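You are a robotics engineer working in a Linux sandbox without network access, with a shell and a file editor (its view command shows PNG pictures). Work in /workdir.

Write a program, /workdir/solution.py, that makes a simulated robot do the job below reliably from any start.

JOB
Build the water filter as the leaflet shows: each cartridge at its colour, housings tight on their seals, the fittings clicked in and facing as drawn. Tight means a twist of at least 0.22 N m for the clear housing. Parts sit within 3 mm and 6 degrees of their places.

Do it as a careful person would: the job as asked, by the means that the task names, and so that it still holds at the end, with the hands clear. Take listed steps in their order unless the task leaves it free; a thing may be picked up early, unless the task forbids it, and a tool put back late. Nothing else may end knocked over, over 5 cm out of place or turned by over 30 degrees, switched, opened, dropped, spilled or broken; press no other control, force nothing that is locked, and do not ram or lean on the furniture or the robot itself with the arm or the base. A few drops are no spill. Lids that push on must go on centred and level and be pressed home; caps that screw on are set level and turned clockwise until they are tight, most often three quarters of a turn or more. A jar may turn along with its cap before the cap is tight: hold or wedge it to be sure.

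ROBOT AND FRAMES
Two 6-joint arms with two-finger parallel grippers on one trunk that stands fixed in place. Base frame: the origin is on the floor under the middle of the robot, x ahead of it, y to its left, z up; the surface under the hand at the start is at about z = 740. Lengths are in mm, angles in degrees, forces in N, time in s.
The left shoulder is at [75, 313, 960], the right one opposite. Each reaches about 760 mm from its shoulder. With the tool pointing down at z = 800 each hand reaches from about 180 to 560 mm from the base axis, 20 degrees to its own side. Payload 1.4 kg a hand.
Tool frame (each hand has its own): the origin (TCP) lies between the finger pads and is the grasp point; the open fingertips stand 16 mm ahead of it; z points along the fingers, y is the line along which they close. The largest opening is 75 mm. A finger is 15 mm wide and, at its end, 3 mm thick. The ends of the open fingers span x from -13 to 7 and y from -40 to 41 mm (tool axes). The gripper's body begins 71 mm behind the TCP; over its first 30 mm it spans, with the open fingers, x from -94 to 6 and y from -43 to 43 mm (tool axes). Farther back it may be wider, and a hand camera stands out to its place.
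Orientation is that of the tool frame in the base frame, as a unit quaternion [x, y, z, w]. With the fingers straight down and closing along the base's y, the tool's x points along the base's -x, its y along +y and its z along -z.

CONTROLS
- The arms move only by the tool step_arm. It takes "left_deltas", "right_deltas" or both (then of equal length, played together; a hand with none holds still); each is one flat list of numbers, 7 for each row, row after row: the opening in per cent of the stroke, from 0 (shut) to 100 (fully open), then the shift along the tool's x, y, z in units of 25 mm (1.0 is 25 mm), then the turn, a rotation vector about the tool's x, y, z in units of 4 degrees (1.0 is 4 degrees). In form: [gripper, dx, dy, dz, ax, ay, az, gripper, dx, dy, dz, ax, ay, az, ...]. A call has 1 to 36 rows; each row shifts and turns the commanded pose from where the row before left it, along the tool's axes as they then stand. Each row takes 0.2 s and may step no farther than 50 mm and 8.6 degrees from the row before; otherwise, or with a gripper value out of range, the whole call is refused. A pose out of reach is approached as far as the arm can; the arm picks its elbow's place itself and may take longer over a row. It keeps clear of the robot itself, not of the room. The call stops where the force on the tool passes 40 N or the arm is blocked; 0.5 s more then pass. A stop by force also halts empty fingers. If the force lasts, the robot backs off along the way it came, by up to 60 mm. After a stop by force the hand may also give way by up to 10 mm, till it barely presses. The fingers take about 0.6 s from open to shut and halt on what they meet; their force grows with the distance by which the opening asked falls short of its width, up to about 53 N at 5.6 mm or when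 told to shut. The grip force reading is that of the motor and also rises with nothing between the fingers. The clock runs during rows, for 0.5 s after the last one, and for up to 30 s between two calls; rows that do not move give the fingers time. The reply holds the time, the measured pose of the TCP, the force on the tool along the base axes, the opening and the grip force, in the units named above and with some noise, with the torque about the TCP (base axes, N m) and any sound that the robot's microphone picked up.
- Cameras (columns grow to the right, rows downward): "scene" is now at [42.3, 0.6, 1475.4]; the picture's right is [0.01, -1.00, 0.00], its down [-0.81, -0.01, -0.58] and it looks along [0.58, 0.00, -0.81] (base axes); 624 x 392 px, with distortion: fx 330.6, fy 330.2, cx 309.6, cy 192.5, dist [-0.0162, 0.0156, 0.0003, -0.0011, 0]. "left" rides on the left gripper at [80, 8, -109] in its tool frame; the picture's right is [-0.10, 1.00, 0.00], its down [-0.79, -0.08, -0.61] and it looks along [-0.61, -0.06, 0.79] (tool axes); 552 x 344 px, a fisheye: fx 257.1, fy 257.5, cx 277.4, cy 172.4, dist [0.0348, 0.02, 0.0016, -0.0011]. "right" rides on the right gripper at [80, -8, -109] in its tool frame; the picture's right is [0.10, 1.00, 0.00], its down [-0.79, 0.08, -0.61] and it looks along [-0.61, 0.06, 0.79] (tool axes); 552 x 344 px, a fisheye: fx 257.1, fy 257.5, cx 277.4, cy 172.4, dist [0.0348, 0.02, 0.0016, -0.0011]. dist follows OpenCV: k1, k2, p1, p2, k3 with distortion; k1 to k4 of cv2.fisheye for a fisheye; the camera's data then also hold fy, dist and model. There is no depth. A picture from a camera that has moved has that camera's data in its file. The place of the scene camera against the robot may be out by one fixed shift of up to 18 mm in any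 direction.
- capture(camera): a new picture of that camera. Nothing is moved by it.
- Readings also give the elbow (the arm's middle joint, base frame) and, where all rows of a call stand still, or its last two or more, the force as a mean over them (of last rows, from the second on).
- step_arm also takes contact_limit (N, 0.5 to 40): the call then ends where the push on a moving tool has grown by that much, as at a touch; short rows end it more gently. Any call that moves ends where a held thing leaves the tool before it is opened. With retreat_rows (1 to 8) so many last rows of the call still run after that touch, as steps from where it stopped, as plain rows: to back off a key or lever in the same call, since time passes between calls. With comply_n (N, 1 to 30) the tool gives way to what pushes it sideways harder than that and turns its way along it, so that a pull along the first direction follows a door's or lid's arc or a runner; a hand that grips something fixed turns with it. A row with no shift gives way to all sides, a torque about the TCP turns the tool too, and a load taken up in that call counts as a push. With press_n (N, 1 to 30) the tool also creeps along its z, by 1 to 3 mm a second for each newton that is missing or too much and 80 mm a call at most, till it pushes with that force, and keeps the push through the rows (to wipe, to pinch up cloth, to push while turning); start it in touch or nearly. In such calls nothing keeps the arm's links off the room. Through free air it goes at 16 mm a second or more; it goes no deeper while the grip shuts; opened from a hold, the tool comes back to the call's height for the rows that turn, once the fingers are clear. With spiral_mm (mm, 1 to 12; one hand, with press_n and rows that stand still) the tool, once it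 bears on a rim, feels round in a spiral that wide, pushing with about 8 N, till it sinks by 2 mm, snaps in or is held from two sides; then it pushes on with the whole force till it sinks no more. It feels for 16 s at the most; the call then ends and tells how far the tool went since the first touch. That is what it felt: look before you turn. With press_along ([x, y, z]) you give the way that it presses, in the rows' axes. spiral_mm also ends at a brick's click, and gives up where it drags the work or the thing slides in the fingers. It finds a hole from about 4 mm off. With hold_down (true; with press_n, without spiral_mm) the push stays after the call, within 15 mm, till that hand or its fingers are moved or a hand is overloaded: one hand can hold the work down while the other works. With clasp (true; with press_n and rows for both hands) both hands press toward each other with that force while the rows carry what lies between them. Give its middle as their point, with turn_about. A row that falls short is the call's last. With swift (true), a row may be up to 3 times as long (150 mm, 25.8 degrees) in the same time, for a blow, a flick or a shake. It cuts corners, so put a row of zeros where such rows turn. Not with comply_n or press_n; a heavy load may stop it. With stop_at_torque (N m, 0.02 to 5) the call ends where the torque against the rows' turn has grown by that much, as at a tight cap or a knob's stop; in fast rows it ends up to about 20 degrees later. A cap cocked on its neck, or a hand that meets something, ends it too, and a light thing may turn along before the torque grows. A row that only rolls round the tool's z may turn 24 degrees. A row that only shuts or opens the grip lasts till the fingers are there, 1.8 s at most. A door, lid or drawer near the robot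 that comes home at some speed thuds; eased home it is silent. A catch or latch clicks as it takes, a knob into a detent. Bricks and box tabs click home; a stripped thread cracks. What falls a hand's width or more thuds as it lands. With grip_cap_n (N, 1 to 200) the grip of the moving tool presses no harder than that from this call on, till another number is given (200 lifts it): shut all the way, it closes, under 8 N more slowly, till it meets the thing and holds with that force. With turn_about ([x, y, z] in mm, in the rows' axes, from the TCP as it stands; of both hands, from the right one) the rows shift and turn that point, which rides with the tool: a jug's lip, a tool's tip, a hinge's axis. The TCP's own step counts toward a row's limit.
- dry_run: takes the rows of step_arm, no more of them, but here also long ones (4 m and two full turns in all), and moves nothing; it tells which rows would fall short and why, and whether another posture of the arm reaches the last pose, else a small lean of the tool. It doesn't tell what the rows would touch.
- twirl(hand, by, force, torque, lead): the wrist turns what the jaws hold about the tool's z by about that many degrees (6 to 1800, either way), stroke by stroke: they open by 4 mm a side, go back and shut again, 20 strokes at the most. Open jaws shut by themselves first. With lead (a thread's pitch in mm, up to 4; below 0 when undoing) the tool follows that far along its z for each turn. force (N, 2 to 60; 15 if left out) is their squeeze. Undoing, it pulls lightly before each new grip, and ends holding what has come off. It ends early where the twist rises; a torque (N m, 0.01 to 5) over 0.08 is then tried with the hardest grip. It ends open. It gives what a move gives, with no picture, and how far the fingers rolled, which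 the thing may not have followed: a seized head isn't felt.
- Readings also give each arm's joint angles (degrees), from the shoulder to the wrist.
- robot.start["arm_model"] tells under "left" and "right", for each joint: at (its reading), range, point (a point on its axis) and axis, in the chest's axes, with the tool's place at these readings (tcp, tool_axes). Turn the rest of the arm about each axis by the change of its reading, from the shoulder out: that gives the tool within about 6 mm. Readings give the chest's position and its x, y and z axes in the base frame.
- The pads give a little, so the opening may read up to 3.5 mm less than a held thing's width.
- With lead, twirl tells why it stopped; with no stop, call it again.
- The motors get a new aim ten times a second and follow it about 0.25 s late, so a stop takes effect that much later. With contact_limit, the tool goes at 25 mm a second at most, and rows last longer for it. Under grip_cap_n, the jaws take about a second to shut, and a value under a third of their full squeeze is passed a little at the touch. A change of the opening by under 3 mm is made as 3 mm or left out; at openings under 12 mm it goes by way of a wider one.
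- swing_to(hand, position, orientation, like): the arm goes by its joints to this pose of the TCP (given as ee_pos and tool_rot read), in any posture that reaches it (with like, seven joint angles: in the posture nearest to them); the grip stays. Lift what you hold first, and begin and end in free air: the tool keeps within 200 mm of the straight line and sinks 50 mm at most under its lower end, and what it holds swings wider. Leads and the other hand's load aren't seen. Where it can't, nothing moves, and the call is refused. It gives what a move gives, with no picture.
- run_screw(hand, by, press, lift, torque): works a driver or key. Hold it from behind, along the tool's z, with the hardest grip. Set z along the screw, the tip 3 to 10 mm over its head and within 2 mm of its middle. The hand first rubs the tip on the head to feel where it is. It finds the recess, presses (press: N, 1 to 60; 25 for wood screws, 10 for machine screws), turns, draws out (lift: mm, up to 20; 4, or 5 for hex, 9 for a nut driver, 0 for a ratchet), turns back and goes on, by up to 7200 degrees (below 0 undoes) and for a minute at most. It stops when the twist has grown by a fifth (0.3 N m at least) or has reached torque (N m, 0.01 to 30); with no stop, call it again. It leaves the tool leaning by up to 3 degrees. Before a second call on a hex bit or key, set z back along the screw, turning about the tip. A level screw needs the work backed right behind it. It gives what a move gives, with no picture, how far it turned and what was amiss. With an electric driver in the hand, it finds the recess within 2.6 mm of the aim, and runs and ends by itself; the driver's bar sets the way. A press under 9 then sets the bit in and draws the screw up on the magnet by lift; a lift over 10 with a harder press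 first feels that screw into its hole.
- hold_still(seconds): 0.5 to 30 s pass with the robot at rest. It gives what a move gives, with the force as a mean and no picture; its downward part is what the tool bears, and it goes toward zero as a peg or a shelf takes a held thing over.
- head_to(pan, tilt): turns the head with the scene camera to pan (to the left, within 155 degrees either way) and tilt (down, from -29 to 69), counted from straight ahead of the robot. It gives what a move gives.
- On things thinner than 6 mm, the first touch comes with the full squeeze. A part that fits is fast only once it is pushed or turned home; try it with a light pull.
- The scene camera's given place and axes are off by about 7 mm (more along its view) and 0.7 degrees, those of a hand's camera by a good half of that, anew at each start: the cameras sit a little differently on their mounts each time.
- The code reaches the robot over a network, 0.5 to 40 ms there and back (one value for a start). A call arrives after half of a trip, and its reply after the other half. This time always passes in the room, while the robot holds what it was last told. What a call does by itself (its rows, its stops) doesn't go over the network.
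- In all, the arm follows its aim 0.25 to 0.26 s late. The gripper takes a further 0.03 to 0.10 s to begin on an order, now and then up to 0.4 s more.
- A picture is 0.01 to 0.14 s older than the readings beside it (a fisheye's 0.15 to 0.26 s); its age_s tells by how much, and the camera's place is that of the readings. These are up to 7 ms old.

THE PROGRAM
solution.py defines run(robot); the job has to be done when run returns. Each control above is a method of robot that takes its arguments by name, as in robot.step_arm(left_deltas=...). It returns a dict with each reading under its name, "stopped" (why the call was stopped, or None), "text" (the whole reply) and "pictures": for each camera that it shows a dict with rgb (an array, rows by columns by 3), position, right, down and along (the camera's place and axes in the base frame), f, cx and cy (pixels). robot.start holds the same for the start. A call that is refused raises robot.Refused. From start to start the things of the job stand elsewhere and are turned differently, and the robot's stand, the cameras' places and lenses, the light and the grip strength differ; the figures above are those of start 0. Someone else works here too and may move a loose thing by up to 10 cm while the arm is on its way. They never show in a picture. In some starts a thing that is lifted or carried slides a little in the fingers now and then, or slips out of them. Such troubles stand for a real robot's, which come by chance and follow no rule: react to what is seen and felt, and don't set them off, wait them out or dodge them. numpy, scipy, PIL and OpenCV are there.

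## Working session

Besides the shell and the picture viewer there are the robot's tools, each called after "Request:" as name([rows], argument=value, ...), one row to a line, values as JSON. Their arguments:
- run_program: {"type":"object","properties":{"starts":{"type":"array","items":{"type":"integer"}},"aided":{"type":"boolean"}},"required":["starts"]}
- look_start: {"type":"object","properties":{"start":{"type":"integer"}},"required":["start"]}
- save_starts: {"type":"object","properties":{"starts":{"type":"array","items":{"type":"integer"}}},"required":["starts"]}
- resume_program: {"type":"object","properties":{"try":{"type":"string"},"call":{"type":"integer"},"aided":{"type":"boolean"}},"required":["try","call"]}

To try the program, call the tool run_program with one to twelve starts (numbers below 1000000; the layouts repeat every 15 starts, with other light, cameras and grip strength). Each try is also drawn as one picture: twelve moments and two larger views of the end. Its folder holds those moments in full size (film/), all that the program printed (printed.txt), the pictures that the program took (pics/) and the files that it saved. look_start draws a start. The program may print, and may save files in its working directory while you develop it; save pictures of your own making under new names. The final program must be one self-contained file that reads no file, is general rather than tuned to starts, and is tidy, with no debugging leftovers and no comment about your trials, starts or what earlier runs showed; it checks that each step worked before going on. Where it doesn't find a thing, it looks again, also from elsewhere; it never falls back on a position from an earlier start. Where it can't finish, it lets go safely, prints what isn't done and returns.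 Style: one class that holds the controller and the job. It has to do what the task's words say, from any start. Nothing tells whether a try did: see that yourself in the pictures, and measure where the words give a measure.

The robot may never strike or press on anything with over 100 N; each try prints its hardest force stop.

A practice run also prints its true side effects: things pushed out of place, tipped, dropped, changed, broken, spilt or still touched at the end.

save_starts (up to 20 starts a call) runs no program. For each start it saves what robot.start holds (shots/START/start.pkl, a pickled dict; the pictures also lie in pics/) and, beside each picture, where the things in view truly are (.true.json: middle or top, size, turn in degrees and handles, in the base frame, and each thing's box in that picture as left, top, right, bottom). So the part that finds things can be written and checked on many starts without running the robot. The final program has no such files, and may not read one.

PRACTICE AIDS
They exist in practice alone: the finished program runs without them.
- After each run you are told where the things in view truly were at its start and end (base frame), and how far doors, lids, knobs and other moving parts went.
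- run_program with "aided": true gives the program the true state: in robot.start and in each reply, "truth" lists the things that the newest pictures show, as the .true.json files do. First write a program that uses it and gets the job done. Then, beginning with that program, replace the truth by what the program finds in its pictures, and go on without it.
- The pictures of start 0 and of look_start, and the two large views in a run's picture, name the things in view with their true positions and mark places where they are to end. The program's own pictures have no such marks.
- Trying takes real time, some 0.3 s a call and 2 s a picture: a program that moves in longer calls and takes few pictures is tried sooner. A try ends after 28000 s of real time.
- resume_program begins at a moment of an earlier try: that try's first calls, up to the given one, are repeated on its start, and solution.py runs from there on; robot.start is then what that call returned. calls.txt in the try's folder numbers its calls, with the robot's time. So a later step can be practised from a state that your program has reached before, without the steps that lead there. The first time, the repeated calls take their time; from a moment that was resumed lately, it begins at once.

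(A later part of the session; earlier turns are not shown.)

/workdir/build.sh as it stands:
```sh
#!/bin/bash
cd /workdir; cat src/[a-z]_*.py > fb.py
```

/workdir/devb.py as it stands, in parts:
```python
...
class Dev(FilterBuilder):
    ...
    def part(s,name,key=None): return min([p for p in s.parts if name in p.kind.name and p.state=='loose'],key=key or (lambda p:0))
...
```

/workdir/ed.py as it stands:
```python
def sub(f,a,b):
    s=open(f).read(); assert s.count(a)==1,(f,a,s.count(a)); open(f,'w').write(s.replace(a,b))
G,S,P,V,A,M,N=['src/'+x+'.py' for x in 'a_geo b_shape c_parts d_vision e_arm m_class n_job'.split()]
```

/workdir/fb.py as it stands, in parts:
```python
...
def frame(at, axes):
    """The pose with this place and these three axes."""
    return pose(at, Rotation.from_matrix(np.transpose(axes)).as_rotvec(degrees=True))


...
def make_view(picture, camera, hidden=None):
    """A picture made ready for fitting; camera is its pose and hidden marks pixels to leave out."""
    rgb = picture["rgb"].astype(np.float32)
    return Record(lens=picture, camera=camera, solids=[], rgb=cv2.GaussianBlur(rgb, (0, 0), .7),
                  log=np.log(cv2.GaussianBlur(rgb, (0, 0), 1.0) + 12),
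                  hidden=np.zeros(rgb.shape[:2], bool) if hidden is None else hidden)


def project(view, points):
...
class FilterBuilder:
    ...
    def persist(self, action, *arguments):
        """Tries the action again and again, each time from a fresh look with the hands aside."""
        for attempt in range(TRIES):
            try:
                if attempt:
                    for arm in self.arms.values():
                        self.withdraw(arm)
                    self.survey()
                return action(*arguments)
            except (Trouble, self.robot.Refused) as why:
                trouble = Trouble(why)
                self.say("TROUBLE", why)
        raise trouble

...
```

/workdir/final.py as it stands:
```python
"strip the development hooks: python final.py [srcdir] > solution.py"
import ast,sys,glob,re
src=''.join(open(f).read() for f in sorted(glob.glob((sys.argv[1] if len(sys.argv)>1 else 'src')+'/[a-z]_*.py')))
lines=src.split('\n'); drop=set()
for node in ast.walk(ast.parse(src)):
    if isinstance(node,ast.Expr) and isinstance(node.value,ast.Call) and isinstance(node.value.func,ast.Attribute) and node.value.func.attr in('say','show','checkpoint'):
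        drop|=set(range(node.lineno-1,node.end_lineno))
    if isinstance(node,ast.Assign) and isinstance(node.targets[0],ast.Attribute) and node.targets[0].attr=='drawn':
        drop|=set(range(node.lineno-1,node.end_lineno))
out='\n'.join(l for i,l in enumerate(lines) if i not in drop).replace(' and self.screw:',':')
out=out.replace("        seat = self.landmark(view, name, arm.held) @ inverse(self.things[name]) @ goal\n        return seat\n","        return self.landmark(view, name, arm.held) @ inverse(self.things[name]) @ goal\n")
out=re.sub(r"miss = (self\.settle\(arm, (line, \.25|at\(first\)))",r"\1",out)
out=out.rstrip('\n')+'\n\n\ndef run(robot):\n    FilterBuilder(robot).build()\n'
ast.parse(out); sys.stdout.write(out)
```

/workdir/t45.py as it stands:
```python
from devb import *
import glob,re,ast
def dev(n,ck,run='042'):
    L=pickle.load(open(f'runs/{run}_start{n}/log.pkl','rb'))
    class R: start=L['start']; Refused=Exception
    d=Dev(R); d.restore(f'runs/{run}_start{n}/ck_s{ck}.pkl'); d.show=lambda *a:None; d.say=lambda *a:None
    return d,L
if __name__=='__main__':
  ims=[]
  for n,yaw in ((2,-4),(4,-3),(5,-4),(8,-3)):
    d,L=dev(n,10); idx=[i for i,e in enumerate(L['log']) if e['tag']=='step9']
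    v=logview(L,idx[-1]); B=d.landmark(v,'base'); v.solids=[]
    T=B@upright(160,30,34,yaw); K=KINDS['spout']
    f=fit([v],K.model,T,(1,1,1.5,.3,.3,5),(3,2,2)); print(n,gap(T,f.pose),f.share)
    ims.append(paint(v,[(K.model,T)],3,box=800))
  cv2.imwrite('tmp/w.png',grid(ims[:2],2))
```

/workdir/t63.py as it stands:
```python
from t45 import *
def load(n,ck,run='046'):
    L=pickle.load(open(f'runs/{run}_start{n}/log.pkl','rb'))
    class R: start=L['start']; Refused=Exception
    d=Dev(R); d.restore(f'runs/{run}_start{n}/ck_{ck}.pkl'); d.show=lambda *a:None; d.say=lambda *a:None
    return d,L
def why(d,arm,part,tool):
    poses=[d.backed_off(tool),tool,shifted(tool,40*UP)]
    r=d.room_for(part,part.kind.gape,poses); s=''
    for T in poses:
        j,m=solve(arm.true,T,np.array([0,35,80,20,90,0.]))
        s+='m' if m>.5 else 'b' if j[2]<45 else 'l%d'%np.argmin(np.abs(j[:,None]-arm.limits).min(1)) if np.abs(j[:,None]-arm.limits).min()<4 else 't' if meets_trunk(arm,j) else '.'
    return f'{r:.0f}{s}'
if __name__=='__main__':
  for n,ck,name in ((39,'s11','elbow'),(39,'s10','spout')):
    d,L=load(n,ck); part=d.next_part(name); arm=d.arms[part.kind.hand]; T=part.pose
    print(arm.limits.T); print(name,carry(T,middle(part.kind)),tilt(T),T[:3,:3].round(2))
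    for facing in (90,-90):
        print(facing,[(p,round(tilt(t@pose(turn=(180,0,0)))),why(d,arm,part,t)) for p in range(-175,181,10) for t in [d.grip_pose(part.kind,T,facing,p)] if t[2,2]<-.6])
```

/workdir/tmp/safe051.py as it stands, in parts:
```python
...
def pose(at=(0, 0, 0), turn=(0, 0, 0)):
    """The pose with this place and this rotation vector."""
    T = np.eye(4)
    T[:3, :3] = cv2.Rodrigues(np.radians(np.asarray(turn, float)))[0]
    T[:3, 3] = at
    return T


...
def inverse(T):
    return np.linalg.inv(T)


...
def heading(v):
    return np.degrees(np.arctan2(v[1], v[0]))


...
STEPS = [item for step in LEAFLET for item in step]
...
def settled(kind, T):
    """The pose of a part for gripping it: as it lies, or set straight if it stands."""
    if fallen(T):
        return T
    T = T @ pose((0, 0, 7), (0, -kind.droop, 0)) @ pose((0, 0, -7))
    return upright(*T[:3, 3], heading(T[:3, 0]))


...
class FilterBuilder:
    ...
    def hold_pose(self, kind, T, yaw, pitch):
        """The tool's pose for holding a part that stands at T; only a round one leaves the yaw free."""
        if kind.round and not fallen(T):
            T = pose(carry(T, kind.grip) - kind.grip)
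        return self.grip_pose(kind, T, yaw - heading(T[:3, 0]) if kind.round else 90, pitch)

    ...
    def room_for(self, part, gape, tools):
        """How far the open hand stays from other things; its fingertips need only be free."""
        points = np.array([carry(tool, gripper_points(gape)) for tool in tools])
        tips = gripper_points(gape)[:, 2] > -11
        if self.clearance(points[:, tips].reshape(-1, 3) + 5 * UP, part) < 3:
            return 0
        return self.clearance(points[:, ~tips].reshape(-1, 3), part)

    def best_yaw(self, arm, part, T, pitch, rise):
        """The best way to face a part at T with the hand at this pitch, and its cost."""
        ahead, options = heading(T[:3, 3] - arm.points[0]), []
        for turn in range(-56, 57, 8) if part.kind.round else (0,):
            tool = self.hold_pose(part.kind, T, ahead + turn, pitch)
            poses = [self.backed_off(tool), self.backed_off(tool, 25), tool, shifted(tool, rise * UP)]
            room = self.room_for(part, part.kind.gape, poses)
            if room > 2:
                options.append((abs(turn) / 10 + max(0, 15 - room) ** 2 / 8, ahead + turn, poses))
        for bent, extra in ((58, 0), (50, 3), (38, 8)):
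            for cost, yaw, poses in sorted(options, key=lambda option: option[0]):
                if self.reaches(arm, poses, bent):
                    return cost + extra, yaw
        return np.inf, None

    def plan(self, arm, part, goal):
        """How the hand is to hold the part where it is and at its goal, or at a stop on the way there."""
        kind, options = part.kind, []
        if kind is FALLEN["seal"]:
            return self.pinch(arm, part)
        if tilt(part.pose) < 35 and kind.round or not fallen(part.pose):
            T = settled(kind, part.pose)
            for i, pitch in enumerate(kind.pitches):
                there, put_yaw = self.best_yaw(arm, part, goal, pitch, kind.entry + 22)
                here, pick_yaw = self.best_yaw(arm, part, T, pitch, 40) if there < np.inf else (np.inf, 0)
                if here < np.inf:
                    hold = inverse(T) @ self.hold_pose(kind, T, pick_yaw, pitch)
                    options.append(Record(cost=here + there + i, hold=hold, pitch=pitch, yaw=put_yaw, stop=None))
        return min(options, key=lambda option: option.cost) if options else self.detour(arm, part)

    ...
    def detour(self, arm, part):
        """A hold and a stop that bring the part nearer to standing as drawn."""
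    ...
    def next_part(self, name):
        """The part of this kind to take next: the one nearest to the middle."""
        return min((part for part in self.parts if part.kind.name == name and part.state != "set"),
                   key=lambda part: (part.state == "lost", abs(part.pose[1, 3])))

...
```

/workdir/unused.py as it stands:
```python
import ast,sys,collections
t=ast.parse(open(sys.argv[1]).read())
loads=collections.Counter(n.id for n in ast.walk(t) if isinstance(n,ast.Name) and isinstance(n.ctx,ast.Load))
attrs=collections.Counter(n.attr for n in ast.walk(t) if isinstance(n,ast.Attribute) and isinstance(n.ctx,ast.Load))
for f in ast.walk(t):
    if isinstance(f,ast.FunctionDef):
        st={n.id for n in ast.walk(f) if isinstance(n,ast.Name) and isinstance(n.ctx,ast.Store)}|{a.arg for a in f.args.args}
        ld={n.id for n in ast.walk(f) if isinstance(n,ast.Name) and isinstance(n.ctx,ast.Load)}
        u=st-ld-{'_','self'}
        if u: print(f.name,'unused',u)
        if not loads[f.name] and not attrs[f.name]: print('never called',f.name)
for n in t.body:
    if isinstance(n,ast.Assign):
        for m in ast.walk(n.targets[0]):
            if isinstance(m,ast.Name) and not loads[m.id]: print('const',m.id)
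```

View /workdir/runs/051_start107/film.png

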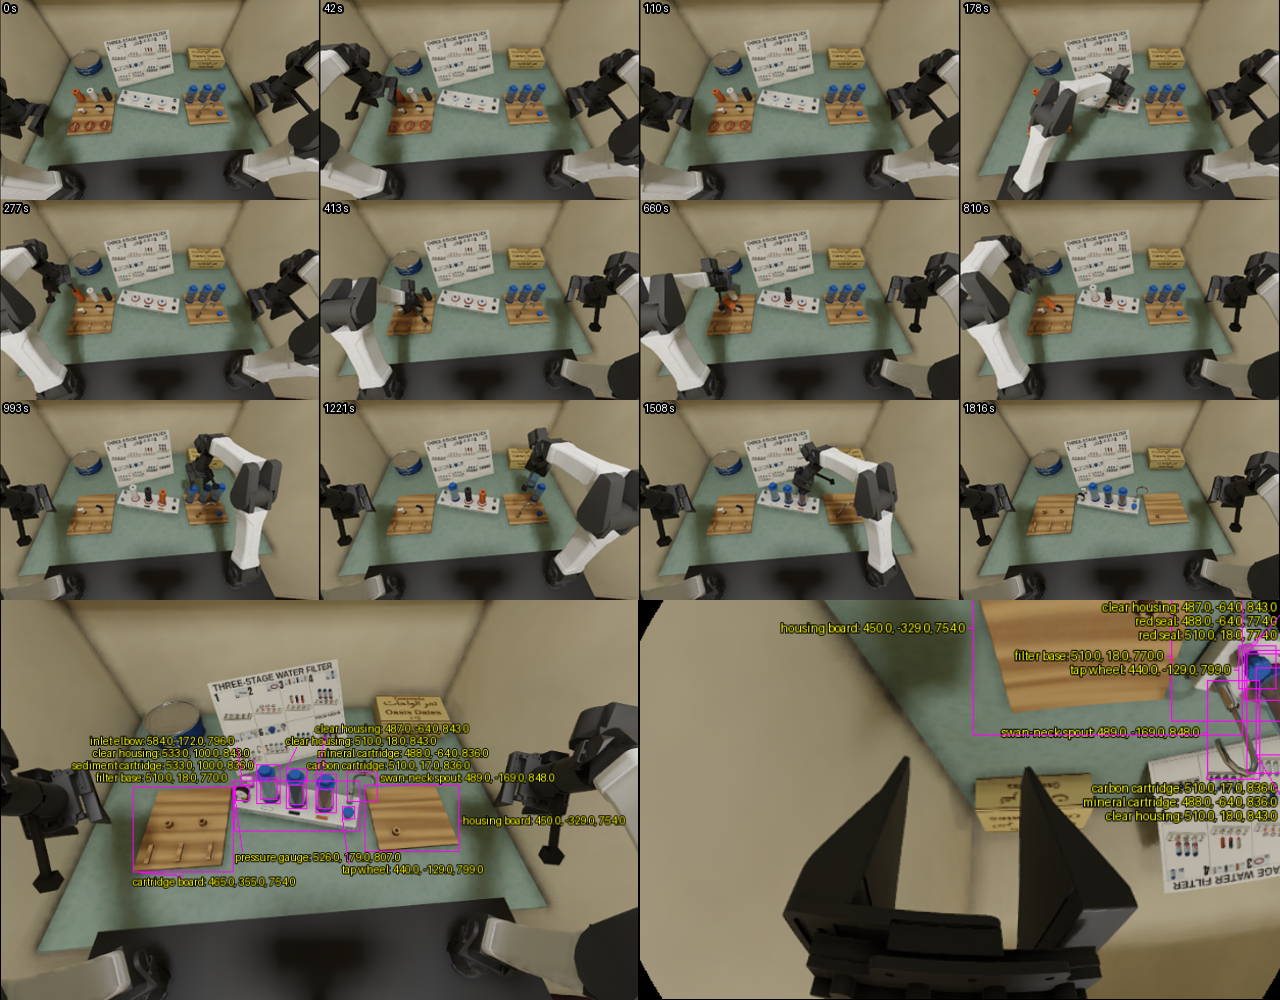

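```bash
cd /workdir && ls pics tmp | head -120; cat start0/pics/000_scene.true.json 2>/dev/null | head -c 1500; ls shots | head -30; python - <<'E'
import json,glob
f=sorted(glob.glob('/workdir/shots/0/pics/*scene*.true.json'))
for t in json.load(open(f[0])) if f else []:
    print(t)
E
```

```text
pics:

tmp:
a.png
a.txt
b.png
b.txt
batch1.py
batch2.py
batch3.py
c.png
cam8.pkl
drop1.py
drop2.py
drop3.py
exp49.py
exp50.py
f30.png
f31.png
f32.png
f33.png
f34.png
f35.png
f36.png
f37.png
final050.py
fit.pkl
fit2.pkl
g.txt
leaf0.png
lin_0_left.pkl
lin_0_right.pkl
lin_1_left.pkl
lin_1_right.pkl
lin_2_left.pkl
lin_2_right.pkl
lin_4_left.pkl
lin_4_right.pkl
m.png
m0.png
m12.png
m6.png
o1.txt
o2.txt
obs.pkl
res.py
safe044.py
safe051.py
slot
src_042
src_044
src_046
src_047
src_048
src_049
src_050
top.txt
v8.pkl
w.png
w_elbow.png
w_gauge.png
0
1
10
11
12
13
14
15
16
17
18
19
2
20
21
22
23
24
25
26
27
28
29
3
4
5
6
7
8
9
time_s
things
```

```bash
cd /workdir && python - <<'E'
import json,glob
f=sorted(glob.glob('/workdir/shots/0/pics/*scene*.true.json'))
for t in json.load(open(f[0]))['things']:
    print(t)
E
ls runs/ | cut -d_ -f1 | uniq -c | tr '\n' ' '; ls runs/048_start52 | tail -22
```

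```text
{'name': 'filter base', 'centre': [506.0, 53.0, 770.0], 'size': [380.0, 110.0, 60.0], 'yaw': -78.0, 'tilt': 0, 'foot_top_z': [740.0, 800.0], 'box': [217, 183, 368, 249]}
{'name': 'red seal', 'centre': [373.0, 484.0, 762.0], 'size': [56.0, 56.0, 4.0], 'yaw': -91.0, 'tilt': 0, 'foot_top_z': [760.0, 764.0], 'box': [95, 250, 121, 273]}
{'name': 'sediment cartridge', 'centre': [555.0, 396.0, 802.0], 'size': [38.0, 36.0, 100.0], 'yaw': -91.0, 'tilt': 0, 'foot_top_z': [752.0, 852.0], 'box': [144, 172, 173, 206]}
{'name': 'red seal', 'centre': [371.0, 400.0, 762.0], 'size': [56.0, 56.0, 4.0], 'yaw': -91.0, 'tilt': 0, 'foot_top_z': [760.0, 764.0], 'box': [131, 250, 156, 274]}
{'name': 'carbon cartridge', 'centre': [553.0, 312.0, 802.0], 'size': [38.0, 36.0, 100.0], 'yaw': -91.0, 'tilt': 0, 'foot_top_z': [752.0, 852.0], 'box': [178, 172, 204, 207]}
{'name': 'red seal', 'centre': [369.0, 316.0, 762.0], 'size': [56.0, 56.0, 4.0], 'yaw': -91.0, 'tilt': 0, 'foot_top_z': [760.0, 764.0], 'box': [166, 251, 191, 274]}
{'name': 'mineral cartridge', 'centre': [557.0, 480.0, 802.0], 'size': [38.0, 36.0, 100.0], 'yaw': -91.0, 'tilt': 0, 'foot_top_z': [752.0, 852.0], 'box': [110, 171, 142, 205]}
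{'name': 'clear housing', 'centre': [531.0, -212.0, 819.0], 'size': [55.0, 55.0, 134.0], 'yaw': -94.0, 'tilt': 0, 'foot_top_z': [752.0, 886.0], 'box': [382, 171, 413, 216]}
{'name': 'clear housing', 'centre': [526.0, -296.0, 819.0], 'size': [55.0, 55.0, 134.0], 'yaw': -94.0, 'tilt': 0, 'foot_top_z': [752.0, 886.0], 'box': [414, 173, 449, 218]}
{'name': 'clear housing', 'centre': [521.0, -380.0, 819.0], 'size': [55.0, 55.0, 134.0], 'yaw': -94.0, 'tilt': 0, 'foot_top_z': [752.0, 886.0], 'box': [445, 174, 485, 220]}
{'name': 'inlet elbow', 'centre': [464.0, 457.0, 776.0], 'size': [35.0, 18.0, 44.0], 'yaw': -91.0, 'tilt': 0, 'foot_top_z': [754.0, 798.0], 'box': [118, 217, 137, 229]}
{'name': 'pressure gauge', 'centre': [462.0, 348.0, 787.0], 'size': [40.0, 18.0, 66.0], 'yaw': -91.0, 'tilt': 0, 'foot_top_z': [754.0, 820.0], 'box': [160, 213, 179, 230]}
{'name': 'swan-neck spout', 'centre': [408.0, -258.0, 827.0], 'size': [71.0, 19.0, 148.0], 'yaw': -94.0, 'tilt': 3, 'foot_top_z': [752.0, 902.0], 'box': [404, 217, 450, 250]}
{'name': 'tap wheel', 'centre': [402.0, -359.0, 764.0], 'size': [34.0, 34.0, 25.0], 'yaw': -94.0, 'tilt': 0, 'foot_top_z': [752.0, 777.0], 'box': [455, 241, 471, 256]}
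{'name': 'housing board', 'centre': [466.0, -293.0, 754.0], 'size': [240.0, 220.0, 28.0], 'yaw': -94.0, 'tilt': 0, 'foot_top_z': [740.0, 768.0], 'box': [377, 193, 485, 274]}
{'name': 'cartridge board', 'centre': [463.0, 398.0, 754.0], 'size': [240.0, 270.0, 28.0], 'yaw': -91.0, 'tilt': 0, 'foot_top_z': [740.0, 768.0], 'box': [89, 188, 214, 284]}
      1 002       1 003       1 004       3 005       2 006       2 007       1 008       1 010       4 011       1 012       2 013       1 014       1 015       1 016       1 017       1 018       1 019       1 020       1 021       1 022       1 023       1 024       1 025       1 026       1 027       1 028       1 029       1 030       1 031       1 032       1 033       1 034       1 035       1 036       1 037       4 038       1 039       1 041      12 042       1 043      12 044       8 045       4 046       9 047      12 048       8 049       8 050      12 051 v089_after.png
v090_locate.png
v091_locate.png
v092_held.png
v093_held.png
v094_held.png
v094_hover.png
v095_after.png
v096_locate.png
v097_locate.png
v098_held.png
v099_held.png
v100_held.png
v100_hover.png
v101_after.png
v102_locate.png
v103_locate.png
v104_held.png
v105_held.png
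v106_held.png
v106_hover.png
v107_after.png
```

View /workdir/tmp/leaf0.png

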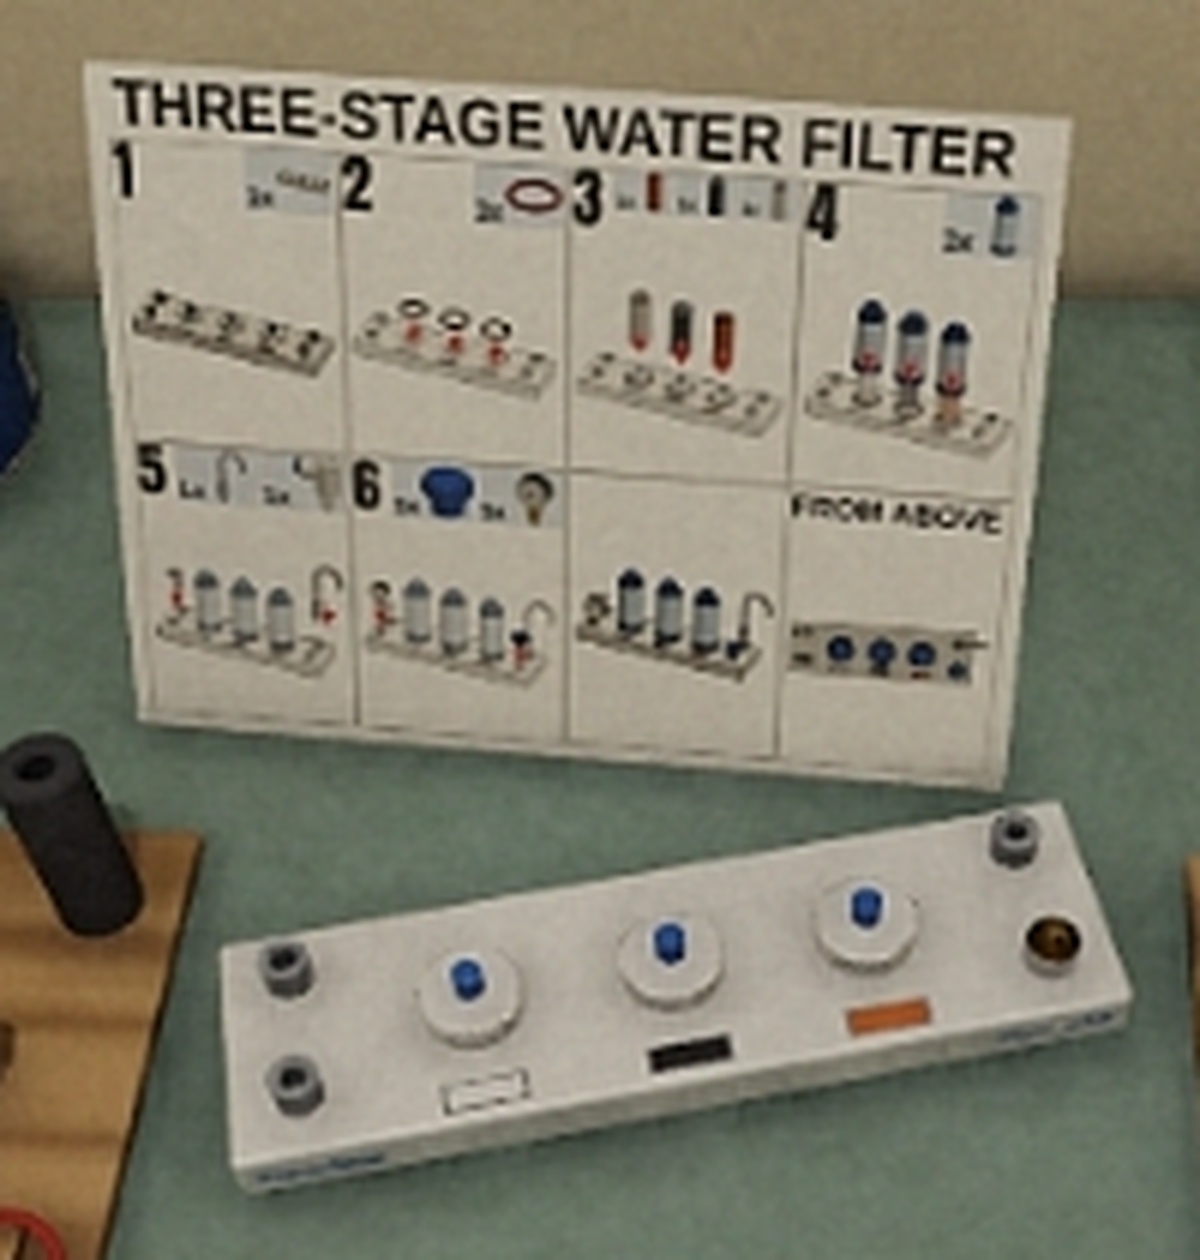

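```bash
cd /workdir && python - <<'E'
import pickle,numpy as np,cv2
out=[]
for n in (52,53,54):
    L=pickle.load(open(f'runs/048_start{n}/log.pkl','rb'))['log']
    ks=[i for i,l in enumerate(L) if l['tag']=='step11']
    row=[]
    for i in (ks[0],ks[1],ks[2],ks[-1]):
        l=L[i]; t=[t for t in l['truth'] if 'wheel' in t['name']]
        b=t[0]['box'] if t else [250,150,300,200]
        cx,cy=(b[0]+b[2])//2,(b[1]+b[3])//2; r=max(26,int(.8*max(b[2]-b[0],b[3]-b[1])))
        im=cv2.getRectSubPix(l['pic']['rgb'],(2*r,2*r),(float(cx),float(cy)))
        row.append(cv2.resize(im,(300,300),interpolation=cv2.INTER_CUBIC))
    out.append(np.hstack(row))
cv2.imwrite('tmp/a.png',np.clip(np.vstack(out)[...,::-1]*1.4,0,255).astype(np.uint8))
E
```

```text
Traceback (most recent call last):
  File "<stdin>", line 9, in <module>
KeyError: 'box'
```

View /workdir/tmp/a.png

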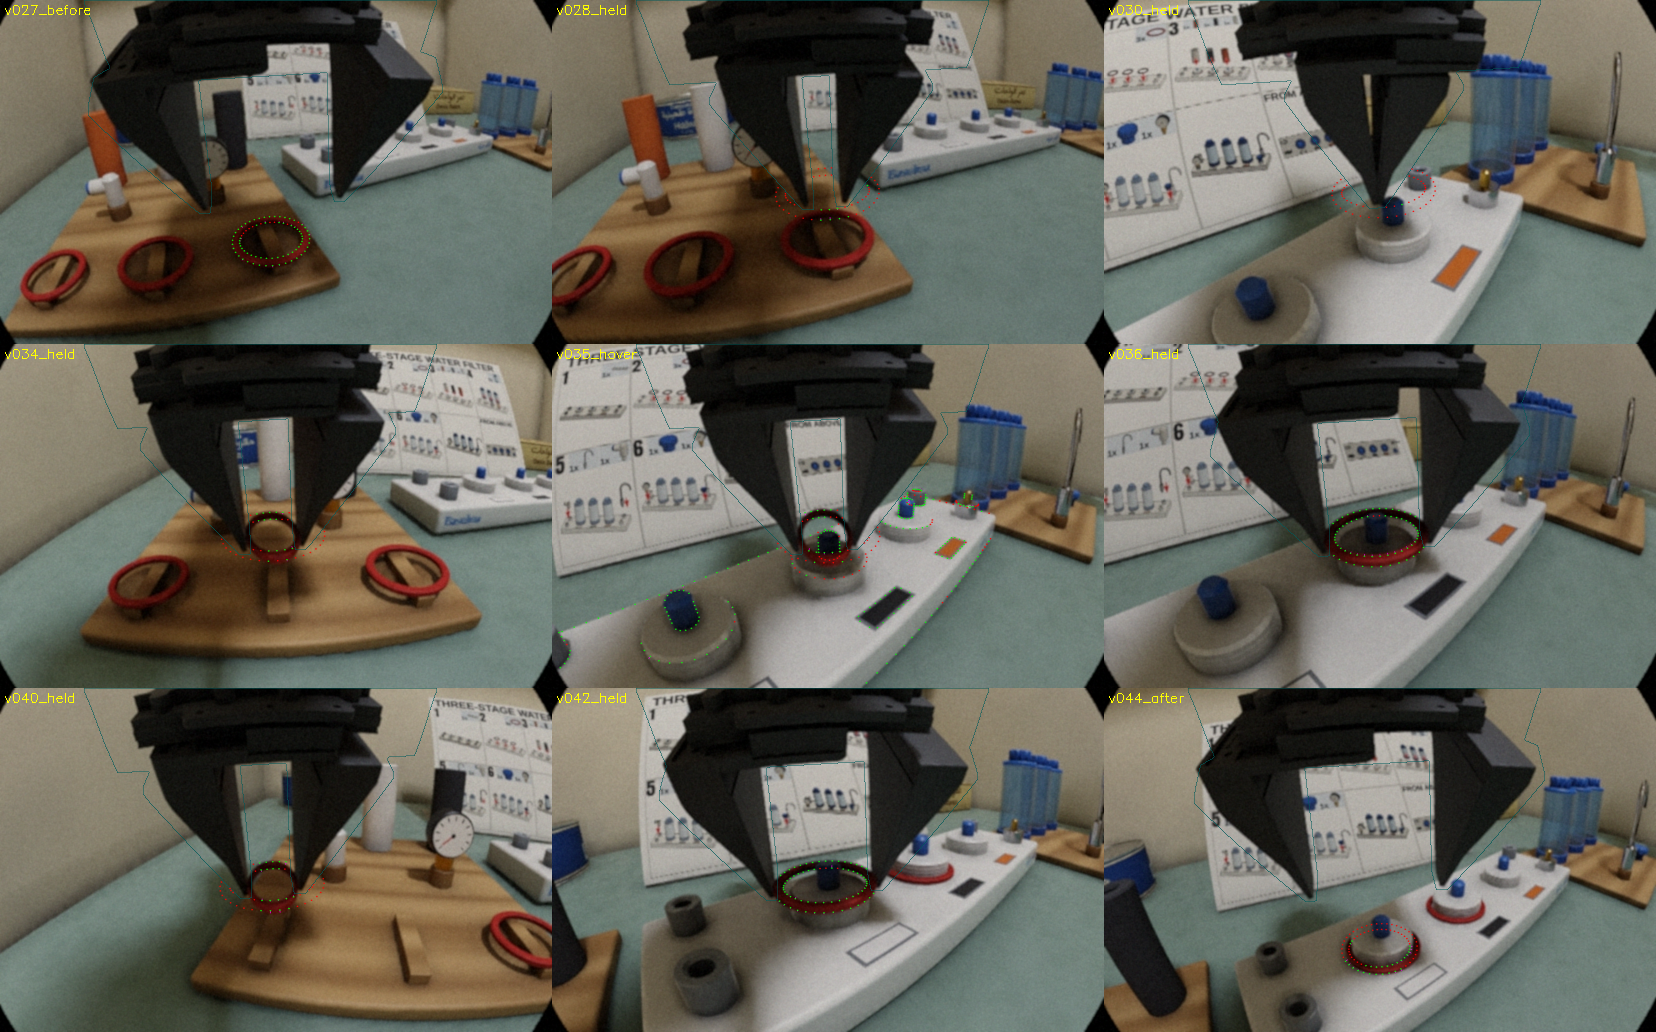

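```bash
cd /workdir && python - <<'E'
import pickle,numpy as np,cv2
from fb import *
out=[]
for n in (52,53,54):
    L=pickle.load(open(f'runs/048_start{n}/log.pkl','rb'))['log']
    ks=[i for i,l in enumerate(L) if l['tag']=='step11']
    row=[]
    for i in (ks[0],ks[1],ks[2],ks[-1]):
        l=L[i]; t=[t for t in l['truth'] if 'wheel' in t['name']]; p=l['pic']
        v=make_view(p,frame(p['position'],[p[k] for k in ('right','down','along')]))
        c=project(v,np.array(t[0]['centre'],float))
        rgb=p['rgb'].astype(float); blue=(rgb[...,2]>1.8*rgb[...,0]+8)
        ys,xs=np.nonzero(blue); near=np.hypot(xs-c[0],ys-c[1])<45
        if near.any(): c=xs[near].mean(),ys[near].mean()
        r=36
        im=cv2.getRectSubPix(p['rgb'],(2*r,2*r),(float(c[0]),float(c[1])))
        row.append(cv2.resize(im,(300,300),interpolation=cv2.INTER_CUBIC))
    out.append(np.hstack(row))
cv2.imwrite('tmp/a.png',np.clip(np.vstack(out)[...,::-1]*1.6,0,255).astype(np.uint8))
E
```

```text
(no output)
```

View /workdir/tmp/a.png

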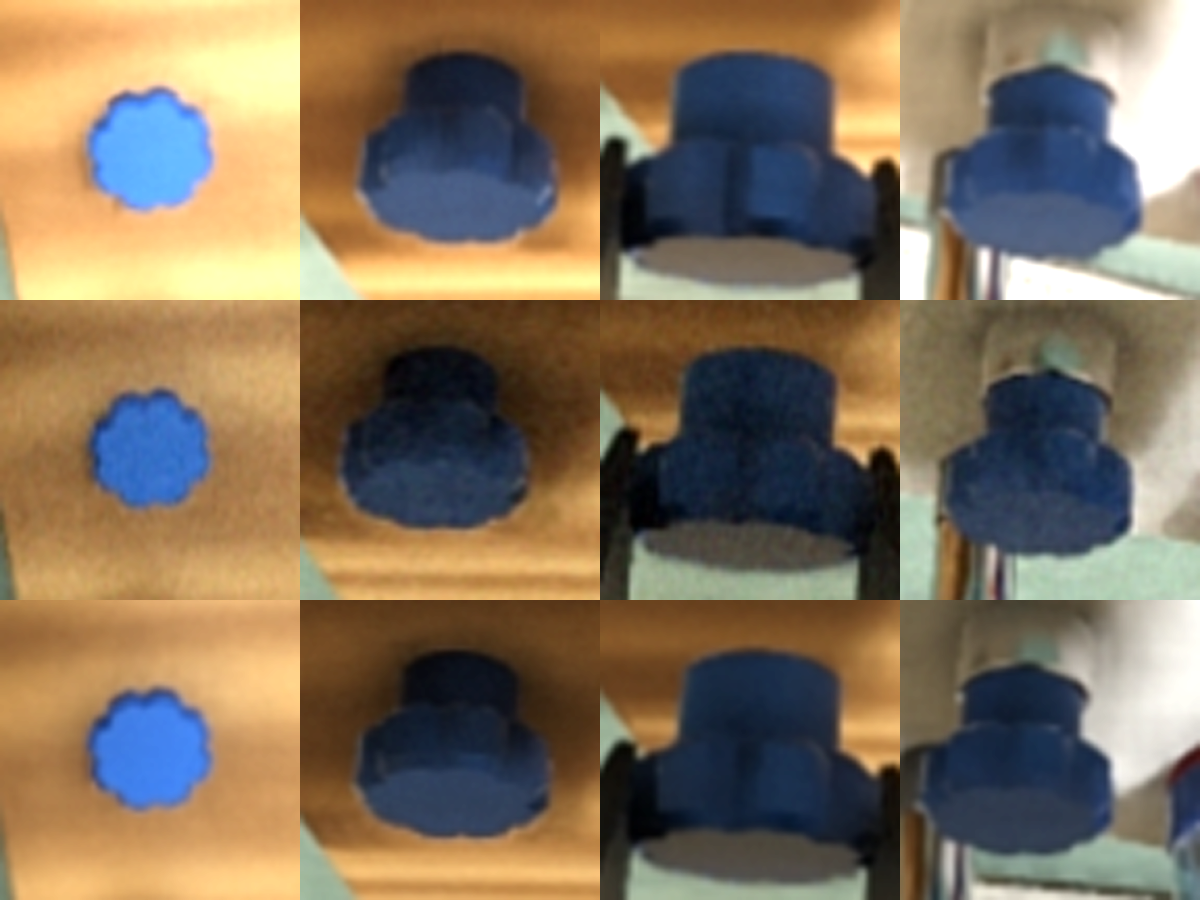

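```bash
cd /workdir && python - <<'E'
from ed import *
sub(N,'''    def best_yaw(self, arm, part, T, pitch, rise):
        """The best way to face a part at T with the hand at this pitch, and its cost."""
        ahead, options = heading(T[:3, 3] - arm.points[0]), []
        for turn in range(-56, 57, 8) if part.kind.round else (0,):
''','''    def best_yaw(self, arm, part, T, pitch, rise, free):
        """The best way to face a part at T with the hand at this pitch, and its cost. Unless free, from its front."""
        ahead, options = heading(T[:3, 3] - arm.points[0] if free else T[:3, 1]), []
        for turn in range(-56, 57, 8) if free else (0,):
''')
sub(N,'''            for i, pitch in enumerate(kind.pitches):
                there, put_yaw = self.best_yaw(arm, part, goal, pitch, kind.entry + 22)
                here, pick_yaw = self.best_yaw(arm, part, T, pitch, 40) if there < np.inf else (np.inf, 0)
                if here < np.inf:
                    hold = inverse(T) @ self.hold_pose(kind, T, pick_yaw, pitch)
                    options.append(Record(cost=here + there + i, hold=hold, pitch=pitch, yaw=put_yaw, stop=None))
''','''            choices = [False] * kind.clicks + [True] * kind.round    # even a round fitting keeps its facing if it can
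            for (j, free), (i, pitch) in product(enumerate(choices), enumerate(kind.pitches)):
                there, put_yaw = self.best_yaw(arm, part, goal, pitch, kind.entry + 22, free)
                here, pick_yaw = self.best_yaw(arm, part, T, pitch, 40, free) if there < np.inf else (np.inf, 0)
                if here < np.inf:
                    hold = inverse(T) @ self.hold_pose(kind, T, pick_yaw, pitch)
                    options.append(Record(cost=here + there + i + 20 * j, hold=hold, pitch=pitch, yaw=put_yaw, stop=None))
''')
E
./build.sh; cat > t71.py <<'E'
from t63 import *
import os
for n in range(51,63):
    if not os.path.exists(f'runs/048_start{n}/ck_s11.pkl'): continue
    d,L=load(n,'s11','048'); arm=d.arms['right']; part=d.next_part('wheel'); goal=d.things['base']@pose(STEPS[11][1]); T=settled(part.kind,part.pose)
    w=d.plan(arm,part,goal); print(n,round(heading(T[:3,0])),round(heading(d.things['right'][:3,0])),round(heading(goal[:3,0])),'cost',round(w.cost,1),w.pitch,round(w.yaw),'pick',round(heading((T@w.hold)[:3,1])-90),
      [(p,round(d.best_yaw(arm,part,goal,p,33,False)[0],1),round(d.best_yaw(arm,part,T,p,40,False)[0],1),round(d.room_for(part,54,[d.hold_pose(part.kind,goal,heading(goal[:3,1]),p)]),1)) for p in (20,30,40)])
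E
python t71.py; for n in $(seq 51 62); do grep -E "plan wheel|DONE wheel" runs/048_start$n/out.txt | cut -c1-90 | tr '\n' ' '; echo; done
```

```text
51 -92 -92 -88 cost 12.9 40 2 pick -2 [(20, inf, 0.0, np.float64(-4.0)), (30, inf, 0.0, np.float64(-0.7)), (40, np.float64(10.9), 0.0, np.float64(5.6))]
52 -93 -93 -86 cost 14.4 40 4 pick -3 [(20, inf, 0.0, np.float64(-5.7)), (30, inf, 0.0, np.float64(-0.9)), (40, np.float64(12.4), 0.0, np.float64(5.0))]
53 -95 -95 -95 cost 11.4 40 -5 pick -5 [(20, inf, 0.0, np.float64(-3.7)), (30, inf, 0.0, np.float64(-1.0)), (40, np.float64(9.4), 0.0, np.float64(6.3))]
54 -96 -96 -86 cost 13.2 40 4 pick -6 [(20, inf, 0.0, np.float64(-3.9)), (30, inf, 0.0, np.float64(-0.7)), (40, np.float64(11.2), 0.0, np.float64(5.6))]
55 -95 -95 -96 cost 12.4 40 -6 pick -5 [(20, inf, 0.0, np.float64(-3.6)), (30, inf, 0.0, np.float64(-0.8)), (40, np.float64(10.4), 0.0, np.float64(5.9))]
56 -86 -86 -86 cost 11.7 40 4 pick 4 [(20, inf, 0.0, np.float64(-4.0)), (30, inf, 0.0, np.float64(-0.3)), (40, np.float64(9.7), 0.0, np.float64(6.2))]
57 -90 -90 -86 cost 13.1 40 4 pick 0 [(20, inf, 0.0, np.float64(-4.1)), (30, inf, 0.0, np.float64(-0.8)), (40, np.float64(11.1), 0.0, np.float64(5.6))]
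59 -90 -90 -91 cost 15.5 40 -1 pick 0 [(20, inf, 0.0, np.float64(-4.6)), (30, inf, 0.0, np.float64(-1.7)), (40, np.float64(13.5), 0.0, np.float64(4.6))]
60 -94 -94 -78 cost 15.0 40 12 pick -4 [(20, inf, 0.0, np.float64(-5.0)), (30, inf, 0.0, np.float64(-1.4)), (40, np.float64(13.0), 0.0, np.float64(4.8))]
61 -83 -83 -88 cost 16.4 40 2 pick 7 [(20, inf, 0.0, np.float64(-5.5)), (30, inf, 0.0, np.float64(-0.7)), (40, np.float64(14.4), 0.0, np.float64(4.3))]
62 -88 -88 -104 cost 14.1 40 -14 pick 2 [(20, inf, 0.0, np.float64(-5.1)), (30, inf, 0.0, np.float64(-1.5)), (40, np.float64(12.1), 0.0, np.float64(5.2))]
[1502] plan wheel lean 39.98 17.96 False [1553] DONE wheel [([160.1, -27.6, 59.0], 0, 29)] snap 
[1107] plan wheel lean 39.92 17.21 False [1161] DONE wheel [([160.3, -27.1, 59.0], 0, 28)] snap 
[1117] plan wheel lean 40.02 6.8 False [1165] DONE wheel [([159.7, -28.7, 59.0], 0, 22)] snap 
[1127] plan wheel lean 40.08 20.35 False [1178] DONE wheel [([159.8, -27.4, 59.0], 0, 29)] snap 
[1126] plan wheel lean 40.05 7.71 False [1169] DONE wheel [([159.8, -28.4, 59.0], 0, 23)] snap 
[1109] plan wheel lean 39.98 17.97 False [1154] DONE wheel [([160.1, -29.1, 59.0], 0, 39)] snap 
[1138] plan wheel lean 40.05 19.86 False [1186] DONE wheel [([159.8, -26.4, 59.0], 0, 33)] snap 

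[1202] plan wheel lean 40.12 13.36 False [1242] DONE wheel [([160.5, -29.2, 59.0], 0, 31)] snap 
[1340] plan wheel lean 40.07 14.42 False [1382] DONE wheel [([159.9, -26.8, 59.0], 0, 9)] snap 
[1239] plan wheel lean 39.89 4.93 False [1283] DONE wheel [([160.1, -28.6, 59.0], 0, 30)] snap 
[1111] plan wheel lean 39.99 1.5 False [1163] DONE wheel [([160.1, -29.6, 59.0], 0, 32)] snap 
```

```bash
cd /workdir && cp tmp/src_050/* src/ && python - <<'E'
from ed import *
sub(N,'''    def best_yaw(self, arm, part, T, pitch, rise):
        """The best way to face a part at T with the hand at this pitch, and its cost."""
        ahead, options = heading(T[:3, 3] - arm.points[0]), []
        for turn in range(-56, 57, 8) if part.kind.round else (0,):
''','''    def best_yaw(self, arm, part, T, pitch, rise, only=None):
        """The best way (or the only one allowed) to face a part at T with the hand at this pitch, and its cost."""
        ahead, options = heading(T[:3, 3] - arm.points[0]) if only is None else only, []
        for turn in range(-56, 57, 8) if part.kind.round and only is None else (0,):
''')
sub(N,'''                here, pick_yaw = self.best_yaw(arm, part, T, pitch, 40) if there < np.inf else (np.inf, 0)
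                if here < np.inf:
                    hold = inverse(T) @ self.hold_pose(kind, T, pick_yaw, pitch)
                    options.append(Record(cost=here + there + i, hold=hold, pitch=pitch, yaw=put_yaw, stop=None))
''','''                if there == np.inf:
                    continue
                picks = [(None, i)]
                if kind.clicks and kind.round:    # it keeps the facing that it has on its board, if the arm allows
                    picks.append((put_yaw + heading(T[:3, 0]) - heading(goal[:3, 0]), i - 12))
                for only, extra in picks:
                    here, pick_yaw = self.best_yaw(arm, part, T, pitch, 40, only)
                    if here < np.inf:
                        hold = inverse(T) @ self.hold_pose(kind, T, pick_yaw, pitch)
                        options.append(Record(cost=here + there + extra, hold=hold, pitch=pitch, yaw=put_yaw, stop=None))
''')
E
./build.sh; cat > t71.py <<'E'
from t63 import *
import os
for n in range(51,63):
    if not os.path.exists(f'runs/048_start{n}/ck_s11.pkl'): continue
    d,L=load(n,'s11','048'); arm=d.arms['right']; part=d.next_part('wheel'); goal=d.things['base']@pose(STEPS[11][1]); T=settled(part.kind,part.pose)
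    w=d.plan(arm,part,goal); pick=heading((T@w.hold)[:3,1])-90; print(n,'cost',round(w.cost,1),w.pitch,round(w.yaw),'pick',round(pick),'facing',round(heading(T[:3,0])+w.yaw-pick-heading(goal[:3,0]),1),d.best_yaw(arm,part,T,w.pitch,40,pick)[0])
E
python t71.py
```

```text
51 cost -1.0 40 18 pick 14 facing 0.0 0.0
52 cost 0.4 40 17 pick 10 facing 0.0 0.0
53 cost 0.0 40 7 pick 7 facing -0.0 0.0
54 cost -0.5 40 20 pick 11 facing -0.0 0.0
55 cost -0.9 40 8 pick 8 facing -0.0 0.0
56 cost -2.4 40 18 pick 18 facing 0.0 0.0
57 cost -1.3 40 20 pick 16 facing 0.0 0.0
59 cost 0.5 40 13 pick 14 facing 0.0 0.0
60 cost 0.6 40 14 pick -1 facing 0.0 0.0
61 cost 2.7 40 5 pick 10 facing 0.0 0.0
62 cost 1.3 40 1 pick 17 facing 0.0 0.0
```

```bash
cd /workdir && python - <<'E'
from ed import *
sub(N,'''                self.say("TROUBLE", why)
''','''                print(f"Setback at {self.reply['clock']:.0f} s: {why}.")
                self.say("TROUBLE", why)
''')
sub(N,'''                        options.append(Record(cost=here + there + extra, hold=hold, pitch=pitch, yaw=put_yaw, stop=None))
        return min(options, key=lambda option: option.cost) if options else self.detour(arm, part)''','''                        options.append((here + there + extra, Record(hold=hold, pitch=pitch, yaw=put_yaw, stop=None)))
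        return min(options, key=lambda option: option[0])[1] if options else self.detour(arm, part)''')
E
./build.sh; python final.py > tmp/final052.py; awk 'length>120{print FILENAME": "FNR": "length}' tmp/final052.py; python unused.py tmp/final052.py; python mock.py 13 2>&1 | tail -3
python - <<'E'
import re
for n in (100,103,107):
    t=[(int(l.split()[0]),float(l.split()[1]),l.split()[3]) for l in open(f'/workdir/runs/051_start{n}/calls.txt') if l.strip()]
    import os
    print(n,[f for f in sorted(os.listdir(f'/workdir/runs/051_start{n}/pics')) if 'scene' in f and f.endswith('png')])
E
```

```text
never called __init__
DONE wheel [] snap
DONE gauge [] snap
clock 884.600000000001 710
100 ['000_scene.png', '003_scene.png', '697_scene.png']
103 ['000_scene.png', '004_scene.png', '138_scene.png', '982_scene.png']
107 ['000_scene.png', '003_scene.png', '269_scene.png', '315_scene.png', '344_scene.png', '395_scene.png', '566_scene.png', '613_scene.png']
```

View /workdir/runs/051_start103/film.png

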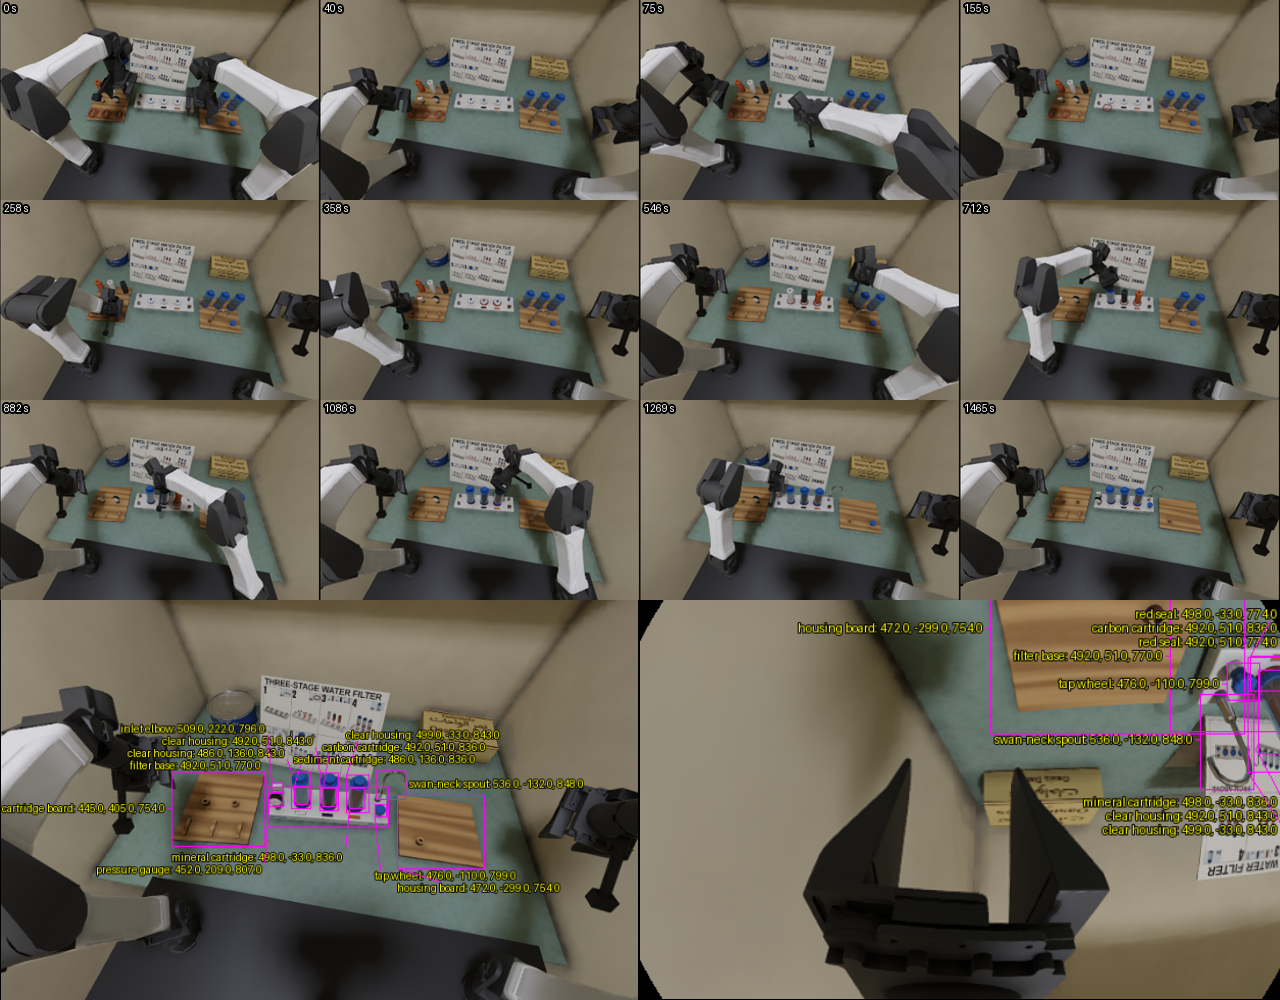

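```bash
cd /workdir && for n in $(seq 100 111); do echo -n "$n: "; ls runs/051_start$n/pics | grep "scene.png" | tail -n +3 | tr '\n' ' '; echo; done; mkdir -p tmp/src_052; cp src/* tmp/src_052/; cp tmp/final052.py solution.py
```

```text
100: 697_scene.png 
101: 
102: 
103: 138_scene.png 982_scene.png 
104: 
105: 
106: 
107: 269_scene.png 315_scene.png 344_scene.png 395_scene.png 566_scene.png 613_scene.png 
108: 869_scene.png 
109: 
110: 
111: 
```

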